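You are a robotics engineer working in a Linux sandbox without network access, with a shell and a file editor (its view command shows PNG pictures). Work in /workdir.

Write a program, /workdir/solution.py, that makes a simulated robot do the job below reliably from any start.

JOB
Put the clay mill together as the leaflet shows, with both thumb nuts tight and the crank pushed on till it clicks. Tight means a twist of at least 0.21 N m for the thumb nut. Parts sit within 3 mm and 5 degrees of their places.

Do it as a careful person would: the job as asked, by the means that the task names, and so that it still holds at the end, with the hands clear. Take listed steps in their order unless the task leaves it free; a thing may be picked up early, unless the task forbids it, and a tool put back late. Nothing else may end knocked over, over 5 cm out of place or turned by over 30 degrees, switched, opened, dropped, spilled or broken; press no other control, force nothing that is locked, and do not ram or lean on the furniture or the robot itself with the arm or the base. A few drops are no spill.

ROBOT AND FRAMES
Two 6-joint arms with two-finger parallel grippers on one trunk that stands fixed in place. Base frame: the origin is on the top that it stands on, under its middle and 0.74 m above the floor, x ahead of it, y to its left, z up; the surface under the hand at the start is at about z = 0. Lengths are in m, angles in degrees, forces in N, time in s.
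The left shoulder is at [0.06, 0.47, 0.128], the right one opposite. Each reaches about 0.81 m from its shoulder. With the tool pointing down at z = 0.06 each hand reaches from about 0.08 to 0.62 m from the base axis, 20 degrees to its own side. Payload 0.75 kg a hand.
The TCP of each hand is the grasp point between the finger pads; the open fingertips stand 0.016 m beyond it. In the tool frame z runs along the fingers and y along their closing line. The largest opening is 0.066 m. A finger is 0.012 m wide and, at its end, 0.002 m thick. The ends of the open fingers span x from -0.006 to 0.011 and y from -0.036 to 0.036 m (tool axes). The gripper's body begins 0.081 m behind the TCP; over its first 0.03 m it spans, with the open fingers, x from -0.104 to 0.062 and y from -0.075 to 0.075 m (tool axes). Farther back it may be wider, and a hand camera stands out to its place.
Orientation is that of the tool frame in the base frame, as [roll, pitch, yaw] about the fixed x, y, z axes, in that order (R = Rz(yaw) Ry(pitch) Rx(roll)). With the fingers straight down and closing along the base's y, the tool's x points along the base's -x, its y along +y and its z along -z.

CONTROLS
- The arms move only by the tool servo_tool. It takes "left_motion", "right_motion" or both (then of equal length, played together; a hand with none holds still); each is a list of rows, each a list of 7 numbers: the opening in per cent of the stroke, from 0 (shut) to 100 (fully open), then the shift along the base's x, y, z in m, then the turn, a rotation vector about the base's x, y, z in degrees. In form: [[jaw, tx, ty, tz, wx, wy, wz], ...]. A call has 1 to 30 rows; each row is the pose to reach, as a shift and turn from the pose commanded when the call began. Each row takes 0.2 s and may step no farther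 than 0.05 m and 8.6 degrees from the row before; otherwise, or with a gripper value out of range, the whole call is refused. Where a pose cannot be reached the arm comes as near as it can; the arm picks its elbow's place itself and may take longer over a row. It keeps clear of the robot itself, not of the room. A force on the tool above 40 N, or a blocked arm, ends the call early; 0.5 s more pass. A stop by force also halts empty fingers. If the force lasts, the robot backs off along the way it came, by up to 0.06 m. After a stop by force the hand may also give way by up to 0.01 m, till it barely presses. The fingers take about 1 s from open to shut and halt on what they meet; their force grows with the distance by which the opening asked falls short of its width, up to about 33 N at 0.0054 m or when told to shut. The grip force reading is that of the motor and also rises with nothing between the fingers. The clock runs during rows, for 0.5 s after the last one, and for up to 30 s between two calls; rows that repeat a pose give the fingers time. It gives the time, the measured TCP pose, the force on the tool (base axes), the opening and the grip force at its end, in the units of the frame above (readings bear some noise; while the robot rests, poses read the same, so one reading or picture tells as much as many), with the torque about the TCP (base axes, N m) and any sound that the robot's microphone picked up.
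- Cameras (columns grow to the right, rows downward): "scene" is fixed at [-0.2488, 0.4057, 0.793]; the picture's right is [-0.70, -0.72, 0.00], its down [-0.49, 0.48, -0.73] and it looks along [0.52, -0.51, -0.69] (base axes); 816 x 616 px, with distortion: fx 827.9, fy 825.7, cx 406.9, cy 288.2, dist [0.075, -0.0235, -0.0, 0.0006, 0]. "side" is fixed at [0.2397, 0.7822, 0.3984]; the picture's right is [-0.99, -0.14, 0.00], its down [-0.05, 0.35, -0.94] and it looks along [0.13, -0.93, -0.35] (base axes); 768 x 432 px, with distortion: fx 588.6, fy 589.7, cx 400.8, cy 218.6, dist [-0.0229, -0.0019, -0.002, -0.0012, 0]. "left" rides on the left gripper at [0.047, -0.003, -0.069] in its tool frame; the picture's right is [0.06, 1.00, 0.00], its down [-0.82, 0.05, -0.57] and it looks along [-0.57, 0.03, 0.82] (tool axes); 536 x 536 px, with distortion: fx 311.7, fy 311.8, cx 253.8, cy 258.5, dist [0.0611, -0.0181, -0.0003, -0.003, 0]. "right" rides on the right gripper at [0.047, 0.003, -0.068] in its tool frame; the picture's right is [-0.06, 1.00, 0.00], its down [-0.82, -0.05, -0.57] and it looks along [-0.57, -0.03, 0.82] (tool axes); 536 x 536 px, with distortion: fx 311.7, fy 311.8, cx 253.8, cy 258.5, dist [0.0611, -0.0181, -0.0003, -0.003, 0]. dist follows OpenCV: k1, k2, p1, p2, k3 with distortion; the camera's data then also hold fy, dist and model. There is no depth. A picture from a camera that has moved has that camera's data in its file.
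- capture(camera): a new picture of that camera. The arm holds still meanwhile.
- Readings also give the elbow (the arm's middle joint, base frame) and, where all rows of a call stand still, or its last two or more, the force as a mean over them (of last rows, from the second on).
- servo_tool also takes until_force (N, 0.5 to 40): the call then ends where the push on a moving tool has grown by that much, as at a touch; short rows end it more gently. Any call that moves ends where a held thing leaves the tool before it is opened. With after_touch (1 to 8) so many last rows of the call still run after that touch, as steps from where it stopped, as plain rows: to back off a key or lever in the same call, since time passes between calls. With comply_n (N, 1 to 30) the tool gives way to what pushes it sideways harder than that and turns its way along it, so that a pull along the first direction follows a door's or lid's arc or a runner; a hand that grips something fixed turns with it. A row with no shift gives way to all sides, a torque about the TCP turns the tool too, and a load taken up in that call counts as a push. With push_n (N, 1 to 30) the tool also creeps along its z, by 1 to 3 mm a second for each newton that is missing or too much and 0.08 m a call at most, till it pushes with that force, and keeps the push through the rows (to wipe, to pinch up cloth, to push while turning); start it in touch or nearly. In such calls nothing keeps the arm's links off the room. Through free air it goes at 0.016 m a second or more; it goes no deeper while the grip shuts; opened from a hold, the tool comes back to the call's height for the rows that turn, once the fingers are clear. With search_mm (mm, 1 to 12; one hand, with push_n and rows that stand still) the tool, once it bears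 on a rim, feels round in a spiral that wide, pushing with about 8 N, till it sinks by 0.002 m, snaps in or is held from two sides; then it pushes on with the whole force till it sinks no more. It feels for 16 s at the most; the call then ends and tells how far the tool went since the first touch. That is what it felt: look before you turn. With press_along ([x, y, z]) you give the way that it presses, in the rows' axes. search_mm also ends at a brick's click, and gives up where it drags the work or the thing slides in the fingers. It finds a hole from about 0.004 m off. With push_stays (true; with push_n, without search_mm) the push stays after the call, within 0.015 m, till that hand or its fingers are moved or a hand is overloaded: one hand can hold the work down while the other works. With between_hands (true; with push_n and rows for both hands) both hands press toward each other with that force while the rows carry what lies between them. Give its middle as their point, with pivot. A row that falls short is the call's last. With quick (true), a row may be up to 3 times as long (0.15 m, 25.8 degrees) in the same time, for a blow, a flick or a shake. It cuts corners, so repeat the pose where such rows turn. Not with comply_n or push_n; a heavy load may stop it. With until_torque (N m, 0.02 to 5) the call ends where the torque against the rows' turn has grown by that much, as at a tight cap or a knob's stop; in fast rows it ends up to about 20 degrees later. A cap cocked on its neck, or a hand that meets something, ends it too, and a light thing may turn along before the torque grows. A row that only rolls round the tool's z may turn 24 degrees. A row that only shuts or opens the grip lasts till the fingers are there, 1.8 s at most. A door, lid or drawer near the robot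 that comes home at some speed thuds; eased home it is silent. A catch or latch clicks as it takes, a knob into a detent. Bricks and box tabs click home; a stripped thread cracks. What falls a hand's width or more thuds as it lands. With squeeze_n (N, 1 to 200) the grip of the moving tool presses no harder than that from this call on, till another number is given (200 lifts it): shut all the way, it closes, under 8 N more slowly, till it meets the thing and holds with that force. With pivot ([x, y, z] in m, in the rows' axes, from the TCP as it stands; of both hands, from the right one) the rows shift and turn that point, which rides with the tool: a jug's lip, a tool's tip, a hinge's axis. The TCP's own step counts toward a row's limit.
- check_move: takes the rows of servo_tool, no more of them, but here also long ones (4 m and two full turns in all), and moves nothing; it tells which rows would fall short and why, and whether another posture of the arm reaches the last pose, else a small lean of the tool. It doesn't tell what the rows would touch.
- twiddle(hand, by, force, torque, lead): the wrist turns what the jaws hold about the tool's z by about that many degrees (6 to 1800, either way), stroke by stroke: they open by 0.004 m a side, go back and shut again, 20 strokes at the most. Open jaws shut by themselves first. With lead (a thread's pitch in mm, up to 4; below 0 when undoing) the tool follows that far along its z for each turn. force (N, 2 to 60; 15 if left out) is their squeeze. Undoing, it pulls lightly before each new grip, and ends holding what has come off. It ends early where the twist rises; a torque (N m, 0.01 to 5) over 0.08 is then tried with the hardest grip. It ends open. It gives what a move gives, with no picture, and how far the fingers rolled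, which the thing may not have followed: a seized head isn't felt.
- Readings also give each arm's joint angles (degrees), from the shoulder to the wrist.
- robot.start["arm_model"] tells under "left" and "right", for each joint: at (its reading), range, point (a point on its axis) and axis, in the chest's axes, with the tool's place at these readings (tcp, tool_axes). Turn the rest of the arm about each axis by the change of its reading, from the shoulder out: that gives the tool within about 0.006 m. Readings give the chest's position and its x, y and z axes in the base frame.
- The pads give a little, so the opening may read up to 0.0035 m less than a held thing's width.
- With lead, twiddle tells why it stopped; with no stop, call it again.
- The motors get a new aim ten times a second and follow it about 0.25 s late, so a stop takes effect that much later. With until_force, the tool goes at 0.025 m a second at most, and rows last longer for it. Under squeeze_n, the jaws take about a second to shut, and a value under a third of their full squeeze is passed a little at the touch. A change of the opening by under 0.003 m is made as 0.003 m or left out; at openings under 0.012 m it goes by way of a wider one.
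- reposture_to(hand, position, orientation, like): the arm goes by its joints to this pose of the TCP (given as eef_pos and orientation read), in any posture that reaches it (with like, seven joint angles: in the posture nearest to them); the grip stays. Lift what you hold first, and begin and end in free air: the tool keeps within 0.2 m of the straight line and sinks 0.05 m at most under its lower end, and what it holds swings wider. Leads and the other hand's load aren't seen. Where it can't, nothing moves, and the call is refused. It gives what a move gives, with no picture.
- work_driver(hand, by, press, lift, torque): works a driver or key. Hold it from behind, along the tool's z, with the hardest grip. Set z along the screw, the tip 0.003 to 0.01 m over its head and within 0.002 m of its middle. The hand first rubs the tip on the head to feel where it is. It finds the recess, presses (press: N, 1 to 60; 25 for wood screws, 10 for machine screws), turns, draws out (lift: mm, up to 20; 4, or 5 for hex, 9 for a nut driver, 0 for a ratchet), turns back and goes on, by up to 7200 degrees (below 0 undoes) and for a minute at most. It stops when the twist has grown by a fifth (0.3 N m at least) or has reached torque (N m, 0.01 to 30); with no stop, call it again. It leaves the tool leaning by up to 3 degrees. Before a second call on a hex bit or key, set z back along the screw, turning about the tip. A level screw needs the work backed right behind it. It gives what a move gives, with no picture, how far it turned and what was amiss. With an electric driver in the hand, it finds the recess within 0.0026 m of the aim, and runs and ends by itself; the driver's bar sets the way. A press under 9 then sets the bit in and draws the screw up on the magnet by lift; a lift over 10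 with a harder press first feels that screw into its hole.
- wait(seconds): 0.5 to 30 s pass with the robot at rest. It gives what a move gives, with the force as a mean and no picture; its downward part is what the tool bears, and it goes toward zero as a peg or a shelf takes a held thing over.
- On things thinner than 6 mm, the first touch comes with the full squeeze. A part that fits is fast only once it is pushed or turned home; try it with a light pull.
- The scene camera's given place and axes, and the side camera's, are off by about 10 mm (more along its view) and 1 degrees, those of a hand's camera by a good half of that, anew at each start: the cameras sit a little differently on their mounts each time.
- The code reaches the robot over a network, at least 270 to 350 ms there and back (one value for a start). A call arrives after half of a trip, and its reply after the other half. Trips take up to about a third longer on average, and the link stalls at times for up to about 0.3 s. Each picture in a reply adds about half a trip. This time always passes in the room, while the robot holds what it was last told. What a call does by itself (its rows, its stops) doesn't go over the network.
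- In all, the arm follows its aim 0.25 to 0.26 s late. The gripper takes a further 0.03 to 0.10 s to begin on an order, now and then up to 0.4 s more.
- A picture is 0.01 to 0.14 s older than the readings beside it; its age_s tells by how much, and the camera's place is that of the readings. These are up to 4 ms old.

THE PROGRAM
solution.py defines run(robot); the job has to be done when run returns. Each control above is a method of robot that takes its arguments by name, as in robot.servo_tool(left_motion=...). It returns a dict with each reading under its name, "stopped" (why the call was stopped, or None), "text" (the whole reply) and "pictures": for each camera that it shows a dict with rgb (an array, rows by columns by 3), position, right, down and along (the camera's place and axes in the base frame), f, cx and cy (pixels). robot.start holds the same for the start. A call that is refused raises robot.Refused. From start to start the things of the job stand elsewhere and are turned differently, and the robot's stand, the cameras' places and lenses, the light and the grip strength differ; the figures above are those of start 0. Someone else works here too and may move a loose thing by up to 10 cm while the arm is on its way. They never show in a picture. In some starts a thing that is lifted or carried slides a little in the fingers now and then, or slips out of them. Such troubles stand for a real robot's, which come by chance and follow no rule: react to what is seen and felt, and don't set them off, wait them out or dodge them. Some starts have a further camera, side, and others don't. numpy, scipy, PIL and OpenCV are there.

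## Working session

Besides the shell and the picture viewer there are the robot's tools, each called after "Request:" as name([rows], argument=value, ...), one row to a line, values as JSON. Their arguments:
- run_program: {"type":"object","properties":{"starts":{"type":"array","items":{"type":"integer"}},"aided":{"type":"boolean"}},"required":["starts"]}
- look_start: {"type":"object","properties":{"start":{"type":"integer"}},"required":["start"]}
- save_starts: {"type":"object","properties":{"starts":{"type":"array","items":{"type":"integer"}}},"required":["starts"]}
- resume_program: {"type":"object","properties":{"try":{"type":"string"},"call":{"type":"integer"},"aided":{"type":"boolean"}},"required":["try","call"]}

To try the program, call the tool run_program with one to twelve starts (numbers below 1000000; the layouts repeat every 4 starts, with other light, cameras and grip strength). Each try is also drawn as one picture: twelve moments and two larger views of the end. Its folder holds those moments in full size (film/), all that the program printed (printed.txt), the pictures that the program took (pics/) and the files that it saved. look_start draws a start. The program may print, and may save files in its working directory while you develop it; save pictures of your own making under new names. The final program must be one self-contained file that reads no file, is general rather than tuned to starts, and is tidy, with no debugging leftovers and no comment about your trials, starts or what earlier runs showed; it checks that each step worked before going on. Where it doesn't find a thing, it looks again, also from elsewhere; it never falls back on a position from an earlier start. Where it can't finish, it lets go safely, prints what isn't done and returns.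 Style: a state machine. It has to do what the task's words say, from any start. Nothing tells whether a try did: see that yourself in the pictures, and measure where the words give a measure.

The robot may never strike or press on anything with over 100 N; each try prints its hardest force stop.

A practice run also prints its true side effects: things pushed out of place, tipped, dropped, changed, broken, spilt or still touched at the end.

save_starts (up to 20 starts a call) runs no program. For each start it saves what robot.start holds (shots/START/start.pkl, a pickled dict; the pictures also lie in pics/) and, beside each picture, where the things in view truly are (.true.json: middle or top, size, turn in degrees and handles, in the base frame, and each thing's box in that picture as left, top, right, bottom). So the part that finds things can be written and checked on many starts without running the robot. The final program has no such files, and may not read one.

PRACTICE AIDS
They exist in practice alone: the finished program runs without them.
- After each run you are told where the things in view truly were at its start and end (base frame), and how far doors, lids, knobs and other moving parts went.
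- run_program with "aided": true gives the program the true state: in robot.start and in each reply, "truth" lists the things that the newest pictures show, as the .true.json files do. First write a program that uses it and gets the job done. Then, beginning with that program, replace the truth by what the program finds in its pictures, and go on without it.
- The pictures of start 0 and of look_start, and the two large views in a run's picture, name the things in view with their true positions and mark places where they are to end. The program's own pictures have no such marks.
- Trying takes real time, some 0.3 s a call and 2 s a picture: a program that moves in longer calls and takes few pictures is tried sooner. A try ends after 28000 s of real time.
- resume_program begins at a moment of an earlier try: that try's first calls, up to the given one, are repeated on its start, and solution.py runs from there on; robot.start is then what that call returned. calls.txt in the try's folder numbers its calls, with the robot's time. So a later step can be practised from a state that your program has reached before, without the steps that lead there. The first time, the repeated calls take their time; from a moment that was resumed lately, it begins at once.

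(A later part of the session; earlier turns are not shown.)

```bash
cd /workdir; cat src/f_*.py src/g_*.py
```

```text
# ---------------------------------------------------------------------------
# The parts: how they lie, how they are held, where they belong, how they are found
# ---------------------------------------------------------------------------

class Hold:
    """A way to grip a part: the tool's pose in the part's axes, and the width between the fingers."""

    def __init__(self, point, width, axes=HERE, lean=0.0, depth=0.0):
        self.tool = shift(*point) @ axes @ spin(y=lean) @ DOWN @ shift(*((0, 0, depth) - FINGERTIP))
        self.width = width


def holds_round(point, width, yaw, depth):
    """Holds from all sides of a level closing line through the point."""
    return [Hold(point, width, spin(z=yaw + flip), lean, depth) for flip in (0, 180) for lean in np.arange(0, 360, 15)]


def holds_on_edge(point, width):
    """Holds across the thickness of a flat part that stands on its edge."""
    return [Hold(point, width, spin(x=-90) @ spin(z=flip)) for flip in (0, 180)]


class Kind:
    """A sort of part. It is fitted with one of its holds; the spare ones only move it about the table.

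    It usually lies in the first of its lyings. One that can't be put upright at once is put down halfway."""

    def __init__(self, name, shape, paints, period, holds, spare=(), tipped=(), halfway=(), flips=()):
        def resting(ways):
            return [shift(z=-apply(way, shape.corners)[:, 2].min()) @ way for way in ways]

        self.name, self.shape, self.paints, self.period = name, shape, paints, period
        self.holds, self.spare = holds, list(spare)
        self.rolls = holds is ROLLER_HOLDS
        self.upright, self.halfway = resting([HERE])[0], resting(halfway)
        self.lyings = [shift(z=REST_HEIGHT)] * self.rolls + [self.upright] + resting(tipped)
        self.symmetries = [flip @ spin(z=yaw) for flip in (HERE, *flips) for yaw in np.arange(0, 360, period)]
        self.skin = np.vstack([shape.corners, shape.core[::5]])


def upside_down(height):
    return shift(z=height) @ spin(y=180)


def bearing_kind(name, paint, height, groove_below, groove_above, depth):
    even, on_side = groove_below == groove_above, [spin(x=90), spin(y=90)]
    spare = holds_round((0, 0, height / 2), 27, 0, 3)
    spare += holds_round((0, 11, height / 2), 35.8, 90, 3) + holds_round((0, -11, height / 2), 35.8, 90, 3)
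    return Kind(name, bearing_shape(paint, height, groove_below, groove_above), [paint], 180,
                [Hold((0, 0, height - depth), 27)], spare, tipped=on_side + [spin(y=180)] * (not even),
                halfway=on_side, flips=[upside_down(height)] * even)


REST_HEIGHT = 26.0
ROLLER_HOLDS = [Hold((0, 0, 0), 36, spin(z=yaw), depth=8) for yaw in (90, -90)]
ROLLED = [spin(y=20), spin(y=-20)]
TOPPLING = [spin(x=45)]
CRANK_HOLDS = [Hold((46, -42, 0), 19.4, way @ spin(z=90), depth=6) for way in (HERE, spin(y=180))]
BRASS_BEARING = bearing_kind("brass bearing", "brass", 22, False, True, 10)
MIDDLE_BEARING = bearing_kind("middle bearing", "white", 38, True, True, 11)
TOP_BEARING = bearing_kind("top bearing", "orange", 32, True, False, 9.5)
DRIVE_ROLLER = Kind("drive roller", roller_shape("steel", True), ["steel"], 360, ROLLER_HOLDS, flips=ROLLED)
TOP_ROLLER = Kind("top roller", roller_shape("white", False), ["white", "steel"], 180, ROLLER_HOLDS, flips=ROLLED)
BAR = Kind("bridge bar", bar_shape(), ["steel"], 180, [Hold((0, 0, 3), 22)],
           holds_round((0, 0, 6), 22, 0, 3) + holds_on_edge((0, 3, 6), 12), [spin(x=90)], TOPPLING, [upside_down(12)])
NUT = Kind("thumb nut", nut_shape(), ["black"], 15, [Hold((-1.5, 0, 4), 28)],
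           holds_round((0, 0, 7), 28, 0, 4) + holds_on_edge((0, 4, 7), 14), [spin(x=90)], TOPPLING, [upside_down(14)])
GUIDE = Kind("feed guide", guide_shape(), ["steel"], 180, [Hold((-5, side * 61.5, 6.5), 3, lean=-20) for side in (1, -1)])
CRANK = Kind("crank", crank_shape(), ["red", "black"], 360, CRANK_HOLDS, tipped=[spin(y=180)])
BEARINGS, LARGE = [BRASS_BEARING, MIDDLE_BEARING, TOP_BEARING], [DRIVE_ROLLER, TOP_ROLLER, GUIDE, CRANK]


class Seat:
    """A part's place in the frame. Coming from its gate, against the way out, it meets its guides at the entry."""

    def __init__(self, kind, place, entry, gate, out=(0, 0, 1)):
        self.kind, self.place, self.entry = kind, place, entry
        self.gate, self.out = np.array(gate, float), np.array(out, float)
        self.name = kind.name + {TOWER_Y: " (left)", -TOWER_Y: " (right)"}.get(place[1, 3], "")

    def at(self, distance):
        return shift(*(distance * self.out)) @ self.place

    def ways_in(self):
        """The crank goes on with its arm level, to either side; afterwards it hangs down."""
        if self.kind is not CRANK:
            return [self]
        return [Seat(CRANK, self.place @ spin(y=side), self.entry, self.gate, self.out) for side in (-90, 90)]


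def both_towers(kind, x, z, top):
    return [Seat(kind, shift(x, side * TOWER_Y, z), top - z, (0, 0, STUD_TOP + 18 - z)) for side in (-1, 1)]


BAR_TOP = POST_TOP + 12
LEAFLET = [
    *both_towers(BRASS_BEARING, 0, SILL, POST_TOP),
    Seat(DRIVE_ROLLER, shift(z=DRIVE_Z), 18, (0, 0, STUD_TOP + 18 - DRIVE_Z)),
    *both_towers(MIDDLE_BEARING, 0, DRIVE_Z, POST_TOP),
    Seat(TOP_ROLLER, shift(z=TOP_Z), 18, (0, 0, STUD_TOP + 18 - TOP_Z)),
    *both_towers(TOP_BEARING, 0, TOP_Z, POST_TOP),
    *both_towers(BAR, 0, POST_TOP, STUD_TOP),
    *both_towers(NUT, -POST_X, BAR_TOP, STUD_TOP),
    Seat(GUIDE, shift(PEG_X, 0, PEG_TOP), PEG_PIN_TOP - PEG_TOP, (-22, 0, 32)),
    Seat(CRANK, shift(0, SHAFT_END + 15, DRIVE_Z) @ spin(y=90), 15, (0, -40, 0), out=(0, -1, 0)),
]
LIKELY, SURE = 0.35, 0.6


class Part:
    """A loose part as a picture showed it."""

    def __init__(self, kind, place, score, eye):
        self.kind, self.place, self.score, self.eye = kind, place, score, eye

    @property
    def middle(self):
        return apply(self.place, self.kind.shape.middle)


def levelled(place, lying):
    """The pose that lies like this, with the place's spot on the table and its turn about the vertical."""
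    return shift(*place[:2, 3], lying[2, 3]) @ spin(z=yaw_of(place @ inverse(lying))) @ pose(rotation=lying[:3, :3])


def in_work_area(point):
    return 20 < point[0] < 600 and abs(point[1]) < 620


def shown_at(picture, image, points, blockers):
    """The map's values at those of the points that the picture shows."""
    points = points[picture.inside(points)]
    points = points[~picture.hidden(points, blockers)]
    return sample(image, picture.project(points)[None])[0] if len(points) else np.zeros(0)


def long_end(picture, place, side, blockers):
    """Whether a roller's shaft runs on at this side: from -1 (bare table) to 1; 0 where it can't be seen."""
    strips = [shown_at(picture, picture.paint("steel"), apply(place, [(x, side * y, 0) for y in range(105, 117)]), blockers)
              for x in (-13, -2.5, 0, 2.5, 13)]
    if min(map(len, strips)) < 8:
        return 0.0
    steel = [strip.mean() for strip in strips]
    return float((2 * ramp(max(steel[1:4]), 0.15, 0.6) - 1) * ramp(max(steel[0], steel[4]), 0.6, 0.3))


def told_apart(picture, part, blockers):
    """The steel roller shines in bands, and has a long end: weighs a roller's score and turns it the right way."""
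    body = apply(part.place, [(x, y, 0) for x in range(-13, 14, 2) for y in range(-50, 51, 10)])
    light = shown_at(picture, picture.logs[..., 2].copy(), body, blockers)
    sheen = ramp(np.ptp(np.percentile(light, [10, 90])), 0.16, 0.28) if len(light) > 40 else 0.5
    if part.kind is TOP_ROLLER:
        part.score *= 1 - 0.8 * sheen
        return part
    evidence = long_end(picture, part.place, -1, blockers) - long_end(picture, part.place, 1, blockers)
    part.score *= (0.2 + 0.8 * sheen) * (0.9 + 0.15 * abs(evidence))
    if evidence < -0.1:
        part.place = part.place @ spin(z=180)
    return part


def judge(picture, kind, place, blockers, spread, close, thorough=False):
    """The part drawn onto the picture's edges from this pose, scored by its outline and paint; from afar, also by what is round it."""
    spread = [spread, spread, 0.3 if kind.rolls else 0.7, 0.4, 0.4, 1.6 * spread]
    reaches = (10, 6, 4, 3) if length(place[:3, 3] - picture.camera[:3, 3]) < 220 else (6, 4, 3, 3)
    if thorough:
        fit = seek(picture, kind.shape, place, spread, blockers, reaches, levelled(place, HERE))
    else:
        fit = refine(picture, kind.shape, place, spread, blockers, reaches)
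    cover, _ = best_shift(picture, kind.shape, fit.place, kind.paints, paint_cover(picture, kind.paints), 1)
    score = np.sqrt(fit.support) * max(cover, 0) * ramp(fit.shown, 0.1, 0.4 if close else 0.7)
    if not close:
        score *= 0.3 + 0.7 * ramp(stands_free(picture, kind.shape, fit.place), 0.4, 0.75)
    return Part(kind, levelled(fit.place, place), float(score), picture.camera[:3, 3])


def match_part(picture, kind, lying, seed, blockers, reach, close=False):
    """The part of this kind that shows best, lying this way, within some pixels of the seed; None if there is none."""
    tint = paint_cover(picture, kind.paints)
    matches = match_lying(picture, kind.shape, lying, kind.paints, tint, seed, kind.period if lying[2, 2] > 0.9 else 360, reach)
    if close:
        matches.append(best_shift(picture, kind.shape, lying, kind.paints, tint, 10))
    parts = [judge(picture, kind, place, blockers, 6.0, close) for cover, place in matches if cover > 0.2]
    best = max(parts, key=lambda part: part.score, default=None)
    if best and close:
        best = max(best, judge(picture, kind, best.place, blockers, 6.0, True, thorough=True), key=lambda part: part.score)
        if kind.rolls and best.place[:3, 1] @ lying[:3, 1] < 0:
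            best.place = best.place @ spin(z=180)
    return told_apart(picture, best, blockers) if best and kind.rolls else best


def spot_parts(picture, kind, lying, blockers):
    """All that looks like a part of this kind, lying this way."""
    reach, eye = kind.shape.reach, picture.camera[:3, 3]
    height = apply(lying, kind.shape.middle)[2]
    for seed in seeds_of(picture, paint_cover(picture, kind.paints[:1]), height, 0.25 * reach ** 2, max(45, 2 * reach)):
        if in_work_area(seed) and length(seed - eye) < 560:
            part = match_part(picture, kind, lying, seed, blockers, int(8 + 0.6 * reach * picture.focal[0] / length(seed - eye)))
            if part and part.score > 0.25 and in_work_area(part.middle):
                yield part


def pick_out(sightings, known, missing):
    """The likeliest of the sightings, as many of each kind as are missing, none hidden by or inside another thing."""
    def weight(part):
        agreeing = [other.score for other in sightings if other.kind is part.kind and length(other.eye - part.eye) > 20
                    and length(other.middle - part.middle) < 8]
        return part.score + 0.5 * max(agreeing, default=0) + 0.5 * (part.kind in LARGE) * (part.score > 0.5)

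    chosen, things = [], list(known)
    for part in sorted(sightings, key=weight, reverse=True):
        if sum(other.kind is part.kind for other in chosen) < missing[part.kind]:
            if not any(shape.hides(apply(inverse(place), part.eye), apply(inverse(place), [part.middle]), 4.0)[0]
                       for shape, place in things):
                chosen.append(part)
                things.append((part.kind.shape, part.place))
    return chosen


def best_lying(pictures, kind, lyings, seed, blockers):
    """The pose near the seed that all the pictures bear out best, with its mean score; None if nothing shows there."""
    found = []
    for lying in lyings:
        for picture in pictures:
            part = match_part(picture, kind, lying, seed, blockers, 70, close=True)
            if part and part.score > 0.2:
                others = [judge(other, kind, part.place, blockers, 1.5, True).score for other in pictures if other is not picture]
                part.score = np.mean([part.score] + others)
                found.append(part)
    return max(found, key=lambda part: part.score, default=None)


# ---------------------------------------------------------------------------
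# The bench: what stands where, and which hand takes which part how
# ---------------------------------------------------------------------------

HOVER, FINGER_GAP = 55.0, 8.0
TABLE_GRID = np.array([(x, y, 0) for x in range(60, 570, 10) for y in range(-560, 570, 10)], float)
ROBOT_FEET = [(block_shape((-70, -70, 0), (70, 70, 60)), shift(60, y)) for y in (-470, 470)]
ROBOT_FEET += [(block_shape((-55, -55, 0), (55, 55, 60)), HERE), (block_shape((-35, -35, 0), (35, 35, 700)), HERE)]
ROLLER_REST = block_shape((-30, -56, -REST_HEIGHT), (30, 56, 2))


class Move:
    """One part taken by one hand, for a seat or for another place on the table."""

    def __init__(self, hand, part, symmetry, hold, ease):
        self.hand, self.part, self.symmetry, self.hold, self.ease = hand, part, symmetry, hold, ease
        self.seat, self.spots = None, []

    @property
    def origin(self):
        return self.part.place @ self.symmetry

    @property
    def tool(self):
        return self.origin @ self.hold.tool


class Bench:
    """What is known of the table and the things on it."""

    def __init__(self, hands, frame):
        self.hands, self.frame = hands, frame
        self.loose, self.fitted, self.doubted, self.rests = [], [], [], []
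        self.bare = np.zeros(len(TABLE_GRID), bool)
        self.failures = Counter()

    def assembly(self, frame=None):
        frame = self.frame if frame is None else frame
        return [(FRAME, frame)] + [(seat.kind.shape, frame @ seat.place) for seat in self.fitted]

    def things(self, without=None):
        return self.assembly() + [(part.kind.shape, part.place) for part in self.loose if part is not without]

    def obstacles(self, without=None):
        return self.things(without) + ROBOT_FEET + [(ROLLER_REST, place) for place in self.rests]

    def missing(self):
        """How many parts of each kind are neither fitted nor known to lie somewhere."""
        return Counter(seat.kind for seat in LEAFLET) - Counter(thing.kind for thing in self.loose + self.fitted)

    def on_plate(self, point):
        return bool(np.all(np.abs(apply(inverse(self.frame), point)[:2]) < PLATE[:2]))

    def spot(self, picture, fallen):
        """What the picture shows of the missing parts; fallen ones may lie any way up, and on the frame's plate."""
        self.note_bare(picture)
        for kind in self.missing():
            for floor in (0, PLATE[2]) if fallen else (0,):
                for lying in kind.lyings if fallen else kind.lyings[:1]:
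                    for part in spot_parts(picture, kind, shift(z=floor) @ lying, self.things()):
                        if self.on_plate(part.middle) == bool(floor):
                            yield part

    def likeliest(self, sightings, least):
        """The sightings that are best taken for the missing parts; those that proved false before count less."""
        def doubts(part):
            return sum(other.kind is part.kind and length(other.middle - part.middle) < 25 for other in self.doubted)

        weighed = [Part(part.kind, part.place, part.score * 0.6 ** doubts(part), part.eye) for part in sightings]
        return pick_out([part for part in weighed if part.score > least], self.things() + ROBOT_FEET, self.missing())

    def note_bare(self, picture):
        near = np.flatnonzero(picture.inside(TABLE_GRID) & (np.linalg.norm(TABLE_GRID - picture.camera[:3, 3], axis=1) < 550))
        if len(near):
            wood = np.where(picture.finger_mask(), np.float32(0), picture.paint("wood"))
            self.bare[near] |= sample(wood, picture.project(TABLE_GRID[near])[None])[0] > 0.5

    def take_up(self, part):
        self.loose.remove(part)
        if part.kind.rolls and abs(part.place[2, 3] - REST_HEIGHT) < 3:
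            self.rests.append(part.place)
        else:
            self.bare |= np.linalg.norm(TABLE_GRID[:, :2] - part.middle[:2], axis=1) < part.kind.shape.reach + 10

    def lay_down(self, part):
        self.loose.append(part)
        self.rests = [place for place in self.rests if length(place[:3, 3] - part.place[:3, 3]) > 10]

    def ease(self, hand, tool, width, obstacles):
        """How well the hand can come down to this pose on the table: the higher the better, None if it can't."""
        if tool[2, 2] > -0.62:
            return None
        way = [tool @ shift(z=-back) for back in (0, 20, HOVER)]
        points, palm = hand_points(width + 2 * FINGER_GAP), apply(tool, PALM_SKIN)
        if apply(tool, points)[:, 2].min() < 0.5 or palm[:, 2].min() < 8:
            return None
        if not all(hand.reaches(step, 3) for step in way + [shift(z=HOVER) @ tool]):
            return None
        room = min(clearance(apply(step, points), obstacles, 16) for step in way)
        if room < 4:
            return None
        joints = hand.joints(tool)
        from_shoulder = np.linalg.norm(palm[palm[:, 2] < 135, :2] - hand.shoulder[:2], axis=1).min(initial=999)
        return (room - 25 * (1 + tool[2, 2]) - 0.03 * abs(joints[5]) - 0.15 * max(0, 65 - joints[2])
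                - 0.3 * max(0, palm[:, 0].max() - 540) - 0.3 * max(0, 130 - from_shoulder))

    def fetches(self, hand, parts, holds):
        """All ways for the hand to take one of the parts."""
        moves = []
        for part in parts:
            others = self.obstacles(part)
            for hold in holds:
                for symmetry in part.kind.symmetries:
                    ease = self.ease(hand, part.place @ symmetry @ hold.tool, hold.width, others)
                    if ease is not None:
                        moves.append(Move(hand, part, symmetry, hold, ease - 6 * self.failures[hand, hold, id(symmetry)]))
        return moves

    def fitters(self, seat):
        """The hands and holds that reach the seat, with how much the elbow has to spare; the best first."""
        found = []
        for way in seat.ways_in():
            for hand in self.hands:
                for hold in seat.kind.holds:
                    tools = [self.frame @ place @ hold.tool for place in (way.place, shift(*way.gate) @ way.place)]
                    if tools[0][2, 2] < 0 and all(hand.reaches(tool, 4) for tool in tools + [shift(z=12) @ tools[1]]):
                        joints = hand.joints(tools[1])
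                        found.append((hand, hold, way, 0.3 * min(joints[2], 80) - 0.03 * abs(joints[5])))
        return sorted(found, key=lambda entry: -entry[3])

    def direct_moves(self, seat, parts):
        moves = []
        for hand, hold, way, spare in self.fitters(seat):
            for move in self.fetches(hand, parts, [hold]):
                move.seat, move.ease = way, move.ease + spare
                moves.append(move)
        return sorted(moves, key=lambda move: -move.ease)

    def free_spots(self, hands, part):
        """Bare places on the table that all these hands reach, the roomiest and handiest first."""
        kind, obstacles, spots = part.kind, self.obstacles(part), []
        for x, y, _ in TABLE_GRID[(TABLE_GRID[:, :2] % 20 == 0).all(1) & (TABLE_GRID[:, 0] < 470)]:
            above = shift(x, y, 90) @ DOWN
            elbows = [hand.joints(above)[2] for hand in hands]
            under = np.hypot(TABLE_GRID[:, 0] - x, TABLE_GRID[:, 1] - y) < kind.shape.reach + 12
            if min(elbows) > 34 and max(elbows) < 125 and self.bare[under].mean() > 0.95:
                room = clearance(np.array([(x, y, 6.0)]), obstacles, kind.shape.reach + 60) - kind.shape.reach
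                if room > 12:
                    detour = length(part.middle[:2] - (x, y)) + length(self.frame[:2, 3] - (x, y))
                    spots.append((0.3 * room + 0.5 * min(*elbows, 70) - 0.02 * detour, x, y))
        return [shift(x, y) for _, x, y in sorted(spots, reverse=True)[:40]]

    def set_downs(self, move, lying, fitter=None, fitting=None):
        """Places where the hand can put a part so held; from there the fitter, if any, can take it with its hold."""
        hand, hold, kind = move.hand, move.hold, move.part.kind
        obstacles, found = self.obstacles(move.part), []
        middle = apply(lying, kind.shape.middle)
        for spot in self.free_spots({hand, fitter or hand}, move.part):
            for yaw in range(0, 360, 30):
                place = spot @ spin(z=yaw) @ shift(-middle[0], -middle[1]) @ lying
                putting = self.ease(hand, place @ hold.tool, hold.width, obstacles)
                if putting is not None:
                    takings = [self.ease(fitter, place @ symmetry @ fitting.tool, fitting.width, obstacles)
                               for symmetry in kind.symmetries[::1 + len(kind.symmetries) // 12]] if fitter else [putting]
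                    taking = max((ease for ease in takings if ease is not None), default=None)
                    if taking is not None:
                        turning = abs(hand.joints(place @ hold.tool)[5] - hand.joints(move.tool)[5])
                        found.append((min(putting, taking) + 0.2 * (putting + taking) - 0.01 * turning, place))
            if len(found) > 40:
                break
        return [place for _, place in sorted(found, key=lambda entry: -entry[0])]

    def table_moves(self, seat, parts):
        """Moves that bring a part to where, and how, a hand can take it for its seat, or else a step toward that."""
        kind = seat.kind
        for lying in [kind.upright] + kind.halfway + kind.lyings[-1:]:
            holds = [hold for hold in kind.holds + kind.spare if (lying @ hold.tool)[2, 2] < -0.62]
            takers = [(hand, hold) for hand, hold, _, _ in self.fitters(seat) if (lying @ hold.tool)[2, 2] < -0.9]
            chosen = [part for part in parts if takers or part.place[2, 2] < 0.5]
            moves = [move for hand in self.hands for move in self.fetches(hand, chosen, holds)]
            tried = set()
            for move in sorted(moves, key=lambda move: -move.ease - 4 * (move.hold in kind.holds)):
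                if len(tried) < 12 and (move.hand, move.hold, move.part) not in tried:
                    tried.add((move.hand, move.hold, move.part))
                    move.spots = next(filter(None, (self.set_downs(move, lying, *taker) for taker in takers or [()])), [])
                    if move.spots:
                        yield move

    def moves(self, seat):
        """The moves that serve the seat, the best first."""
        parts = [part for part in self.loose if part.kind is seat.kind]
        yield from self.direct_moves(seat, parts)[:10]
        yield from self.table_moves(seat, parts)
```

```bash
cd /workdir; sed -n 1,330p src/h_*.py
```

```text
# ---------------------------------------------------------------------------
# The job, as a state machine
# ---------------------------------------------------------------------------

State = Enum("State", "CALIBRATE SURVEY CHOOSE APPROACH GRASP SET_DOWN CARRY INSERT TIGHTEN RELEASE "
                      "VERIFY CLICK STRAIGHTEN RECOVER FINISH")

# Views for the left hand, mirrored for the right: x, y, z, turn toward the middle, tilt.
FRAME_VIEWS = [(180, 100, 270, 0, 0), (300, 170, 240, 90, -10), (220, 80, 240, 45, 0), (360, 80, 220, 135, 0)]
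TABLE_VIEWS = [(420, 150, 230, 45, 0), (180, 170, 270, 0, 15), (400, 300, 250, 0, 10), (420, 350, 270, 160, 15),
               (260, 450, 230, 0, 15)]
LENS_VIEW, PARKED = (280, 300, 280, 0, 0), (280, 400, 280, 0, 0)
STIFFNESS = 1.25
ENTRY_OFFSETS = [(0, 0), (0, 0), (0.9, 0), (-0.9, 0), (0, 0.9), (0, -0.9)]
THREAD_LEAD, WRIST_STROKE = 1.25, 160.0
FIRM_TWIST, ENOUGH_TWIST, HARDEST_PUSH = 0.45, 0.32, 33.0
SETBACKS_ALLOWED, STEPS_ALLOWED = 12, 100


def view_of(hand, view):
    x, y, z, yaw, tilt = view
    return shift(x, hand.sign * y, z) @ spin(z=-hand.sign * yaw) @ spin(y=tilt) @ DOWN


def find_frame(picture):
    tint, best = paint_cover(picture, ["teal"]), Fit(HERE)
    for seed in seeds_of(picture, tint, 30, 5000, 400):
        if in_work_area(seed):
            for _, place in match_lying(picture, FRAME, HERE, ["teal"], tint, seed, 360, 50):
                fit = refine(picture, FRAME, place, [15, 15, 15, 4, 4, 10], reaches=(14, 10, 7, 5, 3, 3))
                best = max(best, fit, key=lambda other: other.support)
    return best.place if best.support > 0.6 and best.shown > 0.45 else None


class Job:
    def __init__(self, robot):
        self.hands = [Hand(robot, side) for side in ("right", "left")]
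        self.hand = self.hands[0]
        self.bench = self.move = None
        self.held = None        # the held part's pose in the tool's axes
        self.sighted = None     # the frame's pose as the working hand's camera saw it last
        self.idle = None        # the force reading with nothing touched
        self.lost_at = None     # where a missing part was last
        self.failed_in = None
        self.tight = False
        self.todo = list(LEAFLET)
        self.setbacks, self.steps = Counter(), Counter()

    def run(self, state=State.CALIBRATE):
        while state:
            self.steps[len(self.todo)] += 1
            if self.steps[len(self.todo)] > STEPS_ALLOWED or self.setbacks[len(self.todo)] > SETBACKS_ALLOWED:
                state = State.FINISH
            try:
                state = getattr(self, state.name.lower())()
            except Setback as setback:
                state = self.set_back(state, setback)
        print("Not done: " + ", ".join(seat.name for seat in self.todo) if self.todo else "The clay mill is put together.")

    def set_back(self, state, setback):
        print(f"Setback at {self.todo[0].name if self.todo else 'the end'}, in {state.name}: {setback}")
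        self.setbacks[len(self.todo)] += 1
        if state is State.FINISH:
            return None
        if state is not State.RECOVER:
            self.failed_in = state
        return State.RECOVER if self.bench else State.CALIBRATE

    # ----- Moving about -----

    def use(self, hand):
        """Only one hand is over the work at a time."""
        if hand is not self.hand:
            self.go(view_of(self.hand, PARKED))
            self.hand = hand
            hand.rest()

    def way_to(self, goal):
        points = hand_points(self.hand.opening)
        if self.held is not None:
            points = np.vstack([points, apply(self.held, self.move.part.kind.skin)])
        obstacles = self.bench.obstacles() if self.bench else []
        return route(self.hand, goal, points, obstacles, 20) or route(self.hand, goal, points, obstacles, 10)

    def can_get_to(self, *tools):
        """Whether the hand can get to the first pose, and straight on through the others."""
        waypoints = all(self.hand.reaches(tool, 2) for tool in tools) and self.way_to(tools[0])
        return bool(waypoints) and self.hand.can_follow(waypoints + list(tools[1:]))

    def go(self, goal):
        waypoints = self.way_to(goal)
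        if waypoints is None:
            raise Setback("there is no clear way")
        for waypoint in waypoints:
            self.hand.move(waypoint)

    def tour(self, hand, views):
        self.use(hand)
        hand.grip(WIDEST)
        for tool in views:
            if self.can_get_to(tool):
                self.go(tool)
                yield hand.look()

    def look_round(self, point, heights, count):
        """Pictures of the point from several sides, each from the lowest of these heights over it that is within reach."""
        hand = self.hand
        hand.grip(WIDEST)
        waist = hand.joints(shift(*point[:2], 100) @ DOWN)[0]
        for twist in (0, 120, -120, 60, -60):
            views = [shift(*point) @ spin(z=waist) @ spin(y=-lean) @ spin(z=twist) @ DOWN @ shift(0.3 * height - 26, 0, -height)
                     for height in heights for lean in (0, 25)]
            view = next((view for view in views if self.can_get_to(view)), None)
            if view is not None:
                self.go(view)
                yield hand.look()
                count -= 1
                if not count:
                    return

    # ----- Finding things -----

    def calibrate(self):
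        """Finds the frame, and from it what the arms' readings and the cameras are off by; then finds the parts."""
        for hand in self.hands:
            hand.rest()
            hand.move(view_of(hand, PARKED))
        sightings, shots = [], []
        for hand in self.hands:
            self.use(hand)
            self.go(view_of(hand, LENS_VIEW))
            fingers = []
            for opening in (26, WIDEST):
                hand.grip(opening)
                hand.rest()
                fingers.append((hand.shot(), hand.opening))
            shots.append((hand, fingers[1][0], hand.read, hand.opening))
            hand.wood = table_colour([shot for shot, _ in fingers])
            hand.mount = fit_mount(hand, hand.wood, fingers)
            for view in FRAME_VIEWS + TABLE_VIEWS:
                self.go(view_of(hand, view))
                shots.append((hand, hand.shot(), hand.read, hand.opening))
                picture = hand.picture(*shots[-1][1:])
                frame = find_frame(picture)
                if frame is not None:
                    sightings.append((hand.side, hand.read, inverse(picture.camera) @ frame))
                    guess = levelled(frame, HERE)
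            if sum(side == hand.side for side, _, _ in sightings) < 2:
                raise Setback(f"the {hand.side} camera doesn't find the frame")
        errors, mounts, frame = calibrate({hand.side: hand for hand in self.hands}, sightings, guess)
        for hand, error, mount in zip(self.hands, errors, mounts):
            hand.errors, hand.mount = error, mount
        bench = self.bench = Bench(self.hands, frame)
        bench.loose += bench.likeliest([part for hand, *shot in shots for part in bench.spot(hand.picture(*shot), False)], SURE)
        return State.SURVEY if bench.missing() else State.CHOOSE

    def survey(self):
        """Looks for the missing parts: first round where one was last, then all over the table."""
        bench, sightings = self.bench, []
        hands = sorted(self.hands, key=lambda hand: hand is not self.hand)
        rounds = [self.tour(hand, [view_of(hand, view) for view in FRAME_VIEWS + TABLE_VIEWS]) for hand in hands]
        if self.lost_at is not None:
            rounds.insert(0, self.look_round(self.lost_at * (1, 1, 0), (200, 250), 3))
            self.lost_at = None
        for pictures in rounds:
            sightings += [part for picture in pictures for part in bench.spot(picture, True)]
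            for _ in range(3):
                for part in bench.likeliest(sightings, LIKELY if pictures is rounds[-1] else 0.5):
                    self.examine(part)
            if not bench.missing():
                break
        if not any(part.kind is self.todo[0].kind for part in bench.loose):
            raise Setback("it isn't to be seen")
        return State.CHOOSE

    def examine(self, part):
        """Close looks from several sides tell whether it is such a part, and how it lies."""
        bench, kind, above = self.bench, part.kind, shift(*part.middle[:2], 130) @ DOWN
        self.use(max(self.hands, key=lambda hand: min(hand.joints(above)[2], 45) + (hand is self.hand)))
        pictures = list(self.look_round(part.middle, (110, 150, 200) if kind in LARGE else (75, 120, 180), 3))
        lyings = [shift(z=PLATE[2] * bench.on_plate(part.middle)) @ lying for lying in kind.lyings]
        seen = best_lying(pictures, kind, lyings, part.middle, bench.things())
        if seen is not None and seen.score > 0.4:
            bench.loose.append(seen)
        else:
            bench.doubted.append(part)

    def lose(self, part):
        self.bench.loose.remove(part)
        self.lost_at = part.middle

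    # ----- Taking a part -----

    def choose(self):
        if not self.todo:
            return State.FINISH
        parts = [part for part in self.bench.loose if part.kind is self.todo[0].kind]
        if not parts:
            return State.SURVEY
        for move in self.bench.moves(self.todo[0]):
            self.use(move.hand)
            if self.can_get_to(move.tool @ shift(z=-HOVER), move.tool):
                self.move = move
                return State.APPROACH
        for part in parts:
            self.bench.doubted.append(part)
            self.lose(part)
        raise Setback("no hand can take it")

    def approach(self):
        """Looks at the chosen part from just above it; at a roller from the side, where both its ends show."""
        hand, move, part = self.hand, self.move, self.move.part
        hand.grip(move.hold.width + 2 * FINGER_GAP)
        view = move.tool @ shift(z=-HOVER)
        if part.kind.rolls:
            views = [part.place @ spin(z=yaw) @ DOWN @ shift(-18, 0, -back) for back in (78, 120) for yaw in (0, 180)]
            views.sort(key=lambda other: other[2, 3] + 0.2 * abs(hand.joints(other)[5]))
            view = next((other for other in views if self.can_get_to(other)), view)
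        self.go(view)
        seen = match_part(hand.look(), part.kind, part.place, part.middle, self.bench.things(part), 60, close=True)
        if seen is None or seen.score < 0.28:
            self.lose(part)
            return State.SURVEY
        same = min((seen.place @ symmetry for symmetry in part.kind.symmetries),
                   key=lambda place: length(difference(place, part.place)[3:]))
        change, part.place = difference(same, part.place), same
        return State.CHOOSE if length(change[:3]) > 12 or length(change[3:]) > 10 else State.GRASP

    def last_look(self):
        """Before the fingers go down beside the part."""
        part = self.move.part
        spread = [2, 0.05, 1, 0.2, 0.2, 1] if part.kind.rolls else [2, 2, 0.7, 0.4, 0.4, 3]
        fit = seek(self.hand.look(), part.kind.shape, part.place, spread, axes=levelled(part.place, HERE))
        if fit.support < 0.28:
            raise Setback("it doesn't lie where it was seen")
        part.place = levelled(fit.place, part.place)

    def close_on(self, place):
        """Brings the open fingers down beside the part at this pose, and shuts them."""
        hand, hold = self.hand, self.move.hold
        tool = place @ hold.tool
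        hand.must(hand.glide([tool @ shift(z=-3)], 6))
        hand.settle(tool, 0.8, 1.0, tries=5)
        if not hand.is_at(tool, 2.5, 3.5):
            raise Setback("the fingers don't get down beside it")
        hand.grip(0)
        if not -3.5 < hand.opening - hold.width < 2:
            raise Setback(f"the fingers shut to {hand.opening:.1f} mm")
        self.held = inverse(hand.tool) @ place

    def grasp(self):
        hand, move = self.hand, self.move
        if move.part.kind.rolls:
            self.go(move.tool @ shift(z=-HOVER))
        hand.move(move.tool @ shift(z=-30))
        self.last_look()
        self.close_on(move.origin)
        self.bench.take_up(move.part)
        hand.move(shift(z=HOVER) @ hand.tool, 8)
        self.check_hold(hand.look())
        return State.CARRY if move.seat else State.SET_DOWN

    def still_holding(self):
        return self.hand.jaw == 0 and self.hand.opening > max(0.7, self.move.hold.width - 3.5)

    def check_hold(self, picture):
        """Finds how the part sits in the fingers now."""
        kind, tool = self.move.part.kind, self.hand.tool
        if not self.still_holding():
            raise Setback("it has slipped out of the fingers")
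        spread = {NUT: [2, 0.6, 2, 1, 1, 1], GUIDE: [2, 0.6, 2, 2, 3, 1.5]}.get(kind, [0.05 if kind.rolls else 2, 0.6, 2, 1, 3, 1])
        fit = seek(picture, kind.shape, tool @ self.held, spread, (), (10, 6, 4, 3, 3), tool)
        self.held = inverse(tool) @ fit.place
        return fit

    def set_down(self):
        """Puts the part on the table, for another hand or another hold."""
        hand, move, kind = self.hand, self.move, self.move.part.kind
        spot = self.next_spot()
        self.go(shift(z=HOVER) @ spot @ inverse(self.held))
        self.check_hold(hand.look())
        above = shift(z=8) @ spot @ inverse(self.held)
        hand.must(hand.glide([above], 10, until_force=8))
        hand.settle(above, 1.2, 2.5, tries=3)
        idle = hand.force
        height = self.feed(spot, UP, idle, -1.0, 4.0, 1)
        self.unload(UP, idle)
        if height > 4.5:
            move.spots = [other for other in move.spots if length(other[:2, 3] - spot[:2, 3]) > 50]
            raise Setback("something is in the way of putting it down")
        steady = np.abs(spot[2, :3]).max() > 0.99 and not kind.rolls
        lying = spot if steady else shift(z=spot[2, 3] if kind.rolls else 0)
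        self.bench.lay_down(Part(kind, levelled(hand.tool @ self.held, lying), 1.0, hand.tool[:3, 3]))
        self.let_go(hand.tool @ shift(z=-HOVER))
        return State.CHOOSE

    def next_spot(self):
        for _ in range(min(20, len(self.move.spots))):
            spot = self.move.spots.pop(0)
            if self.can_get_to(shift(z=HOVER) @ spot @ inverse(self.held), spot @ inverse(self.held)):
                return spot
        raise Setback("there is no place to put it")

    def let_go(self, away, gap=6.0):
        self.hand.grip(self.move.hold.width + 2 * gap)
        self.held = None
        self.hand.move(away, 8)

    # ----- Fitting a part -----

    def sight(self):
        """One picture tells both where the part sits in the hand and where the frame stands from there."""
        picture = self.hand.look()
        self.check_hold(picture)
        self.sight_frame(picture, self.hand.tool @ self.held)

    def sight_frame(self, picture, part_at):
        blockers = self.bench.assembly(self.sighted)[1:] + [(self.move.part.kind.shape, part_at)]
        fit = refine(picture, FRAME, self.sighted, [2, 2, 2, 0.5, 0.5, 0.5], blockers, (8, 5, 3, 3), self.bench.frame)
        if fit.support > 0.5:
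            self.sighted = fit.place
        return fit

    def tool_for(self, place):
        """Where the hand has to be for the held part to have this place in the frame."""
        return self.sighted @ place @ inverse(self.held)

    def carry(self):
```

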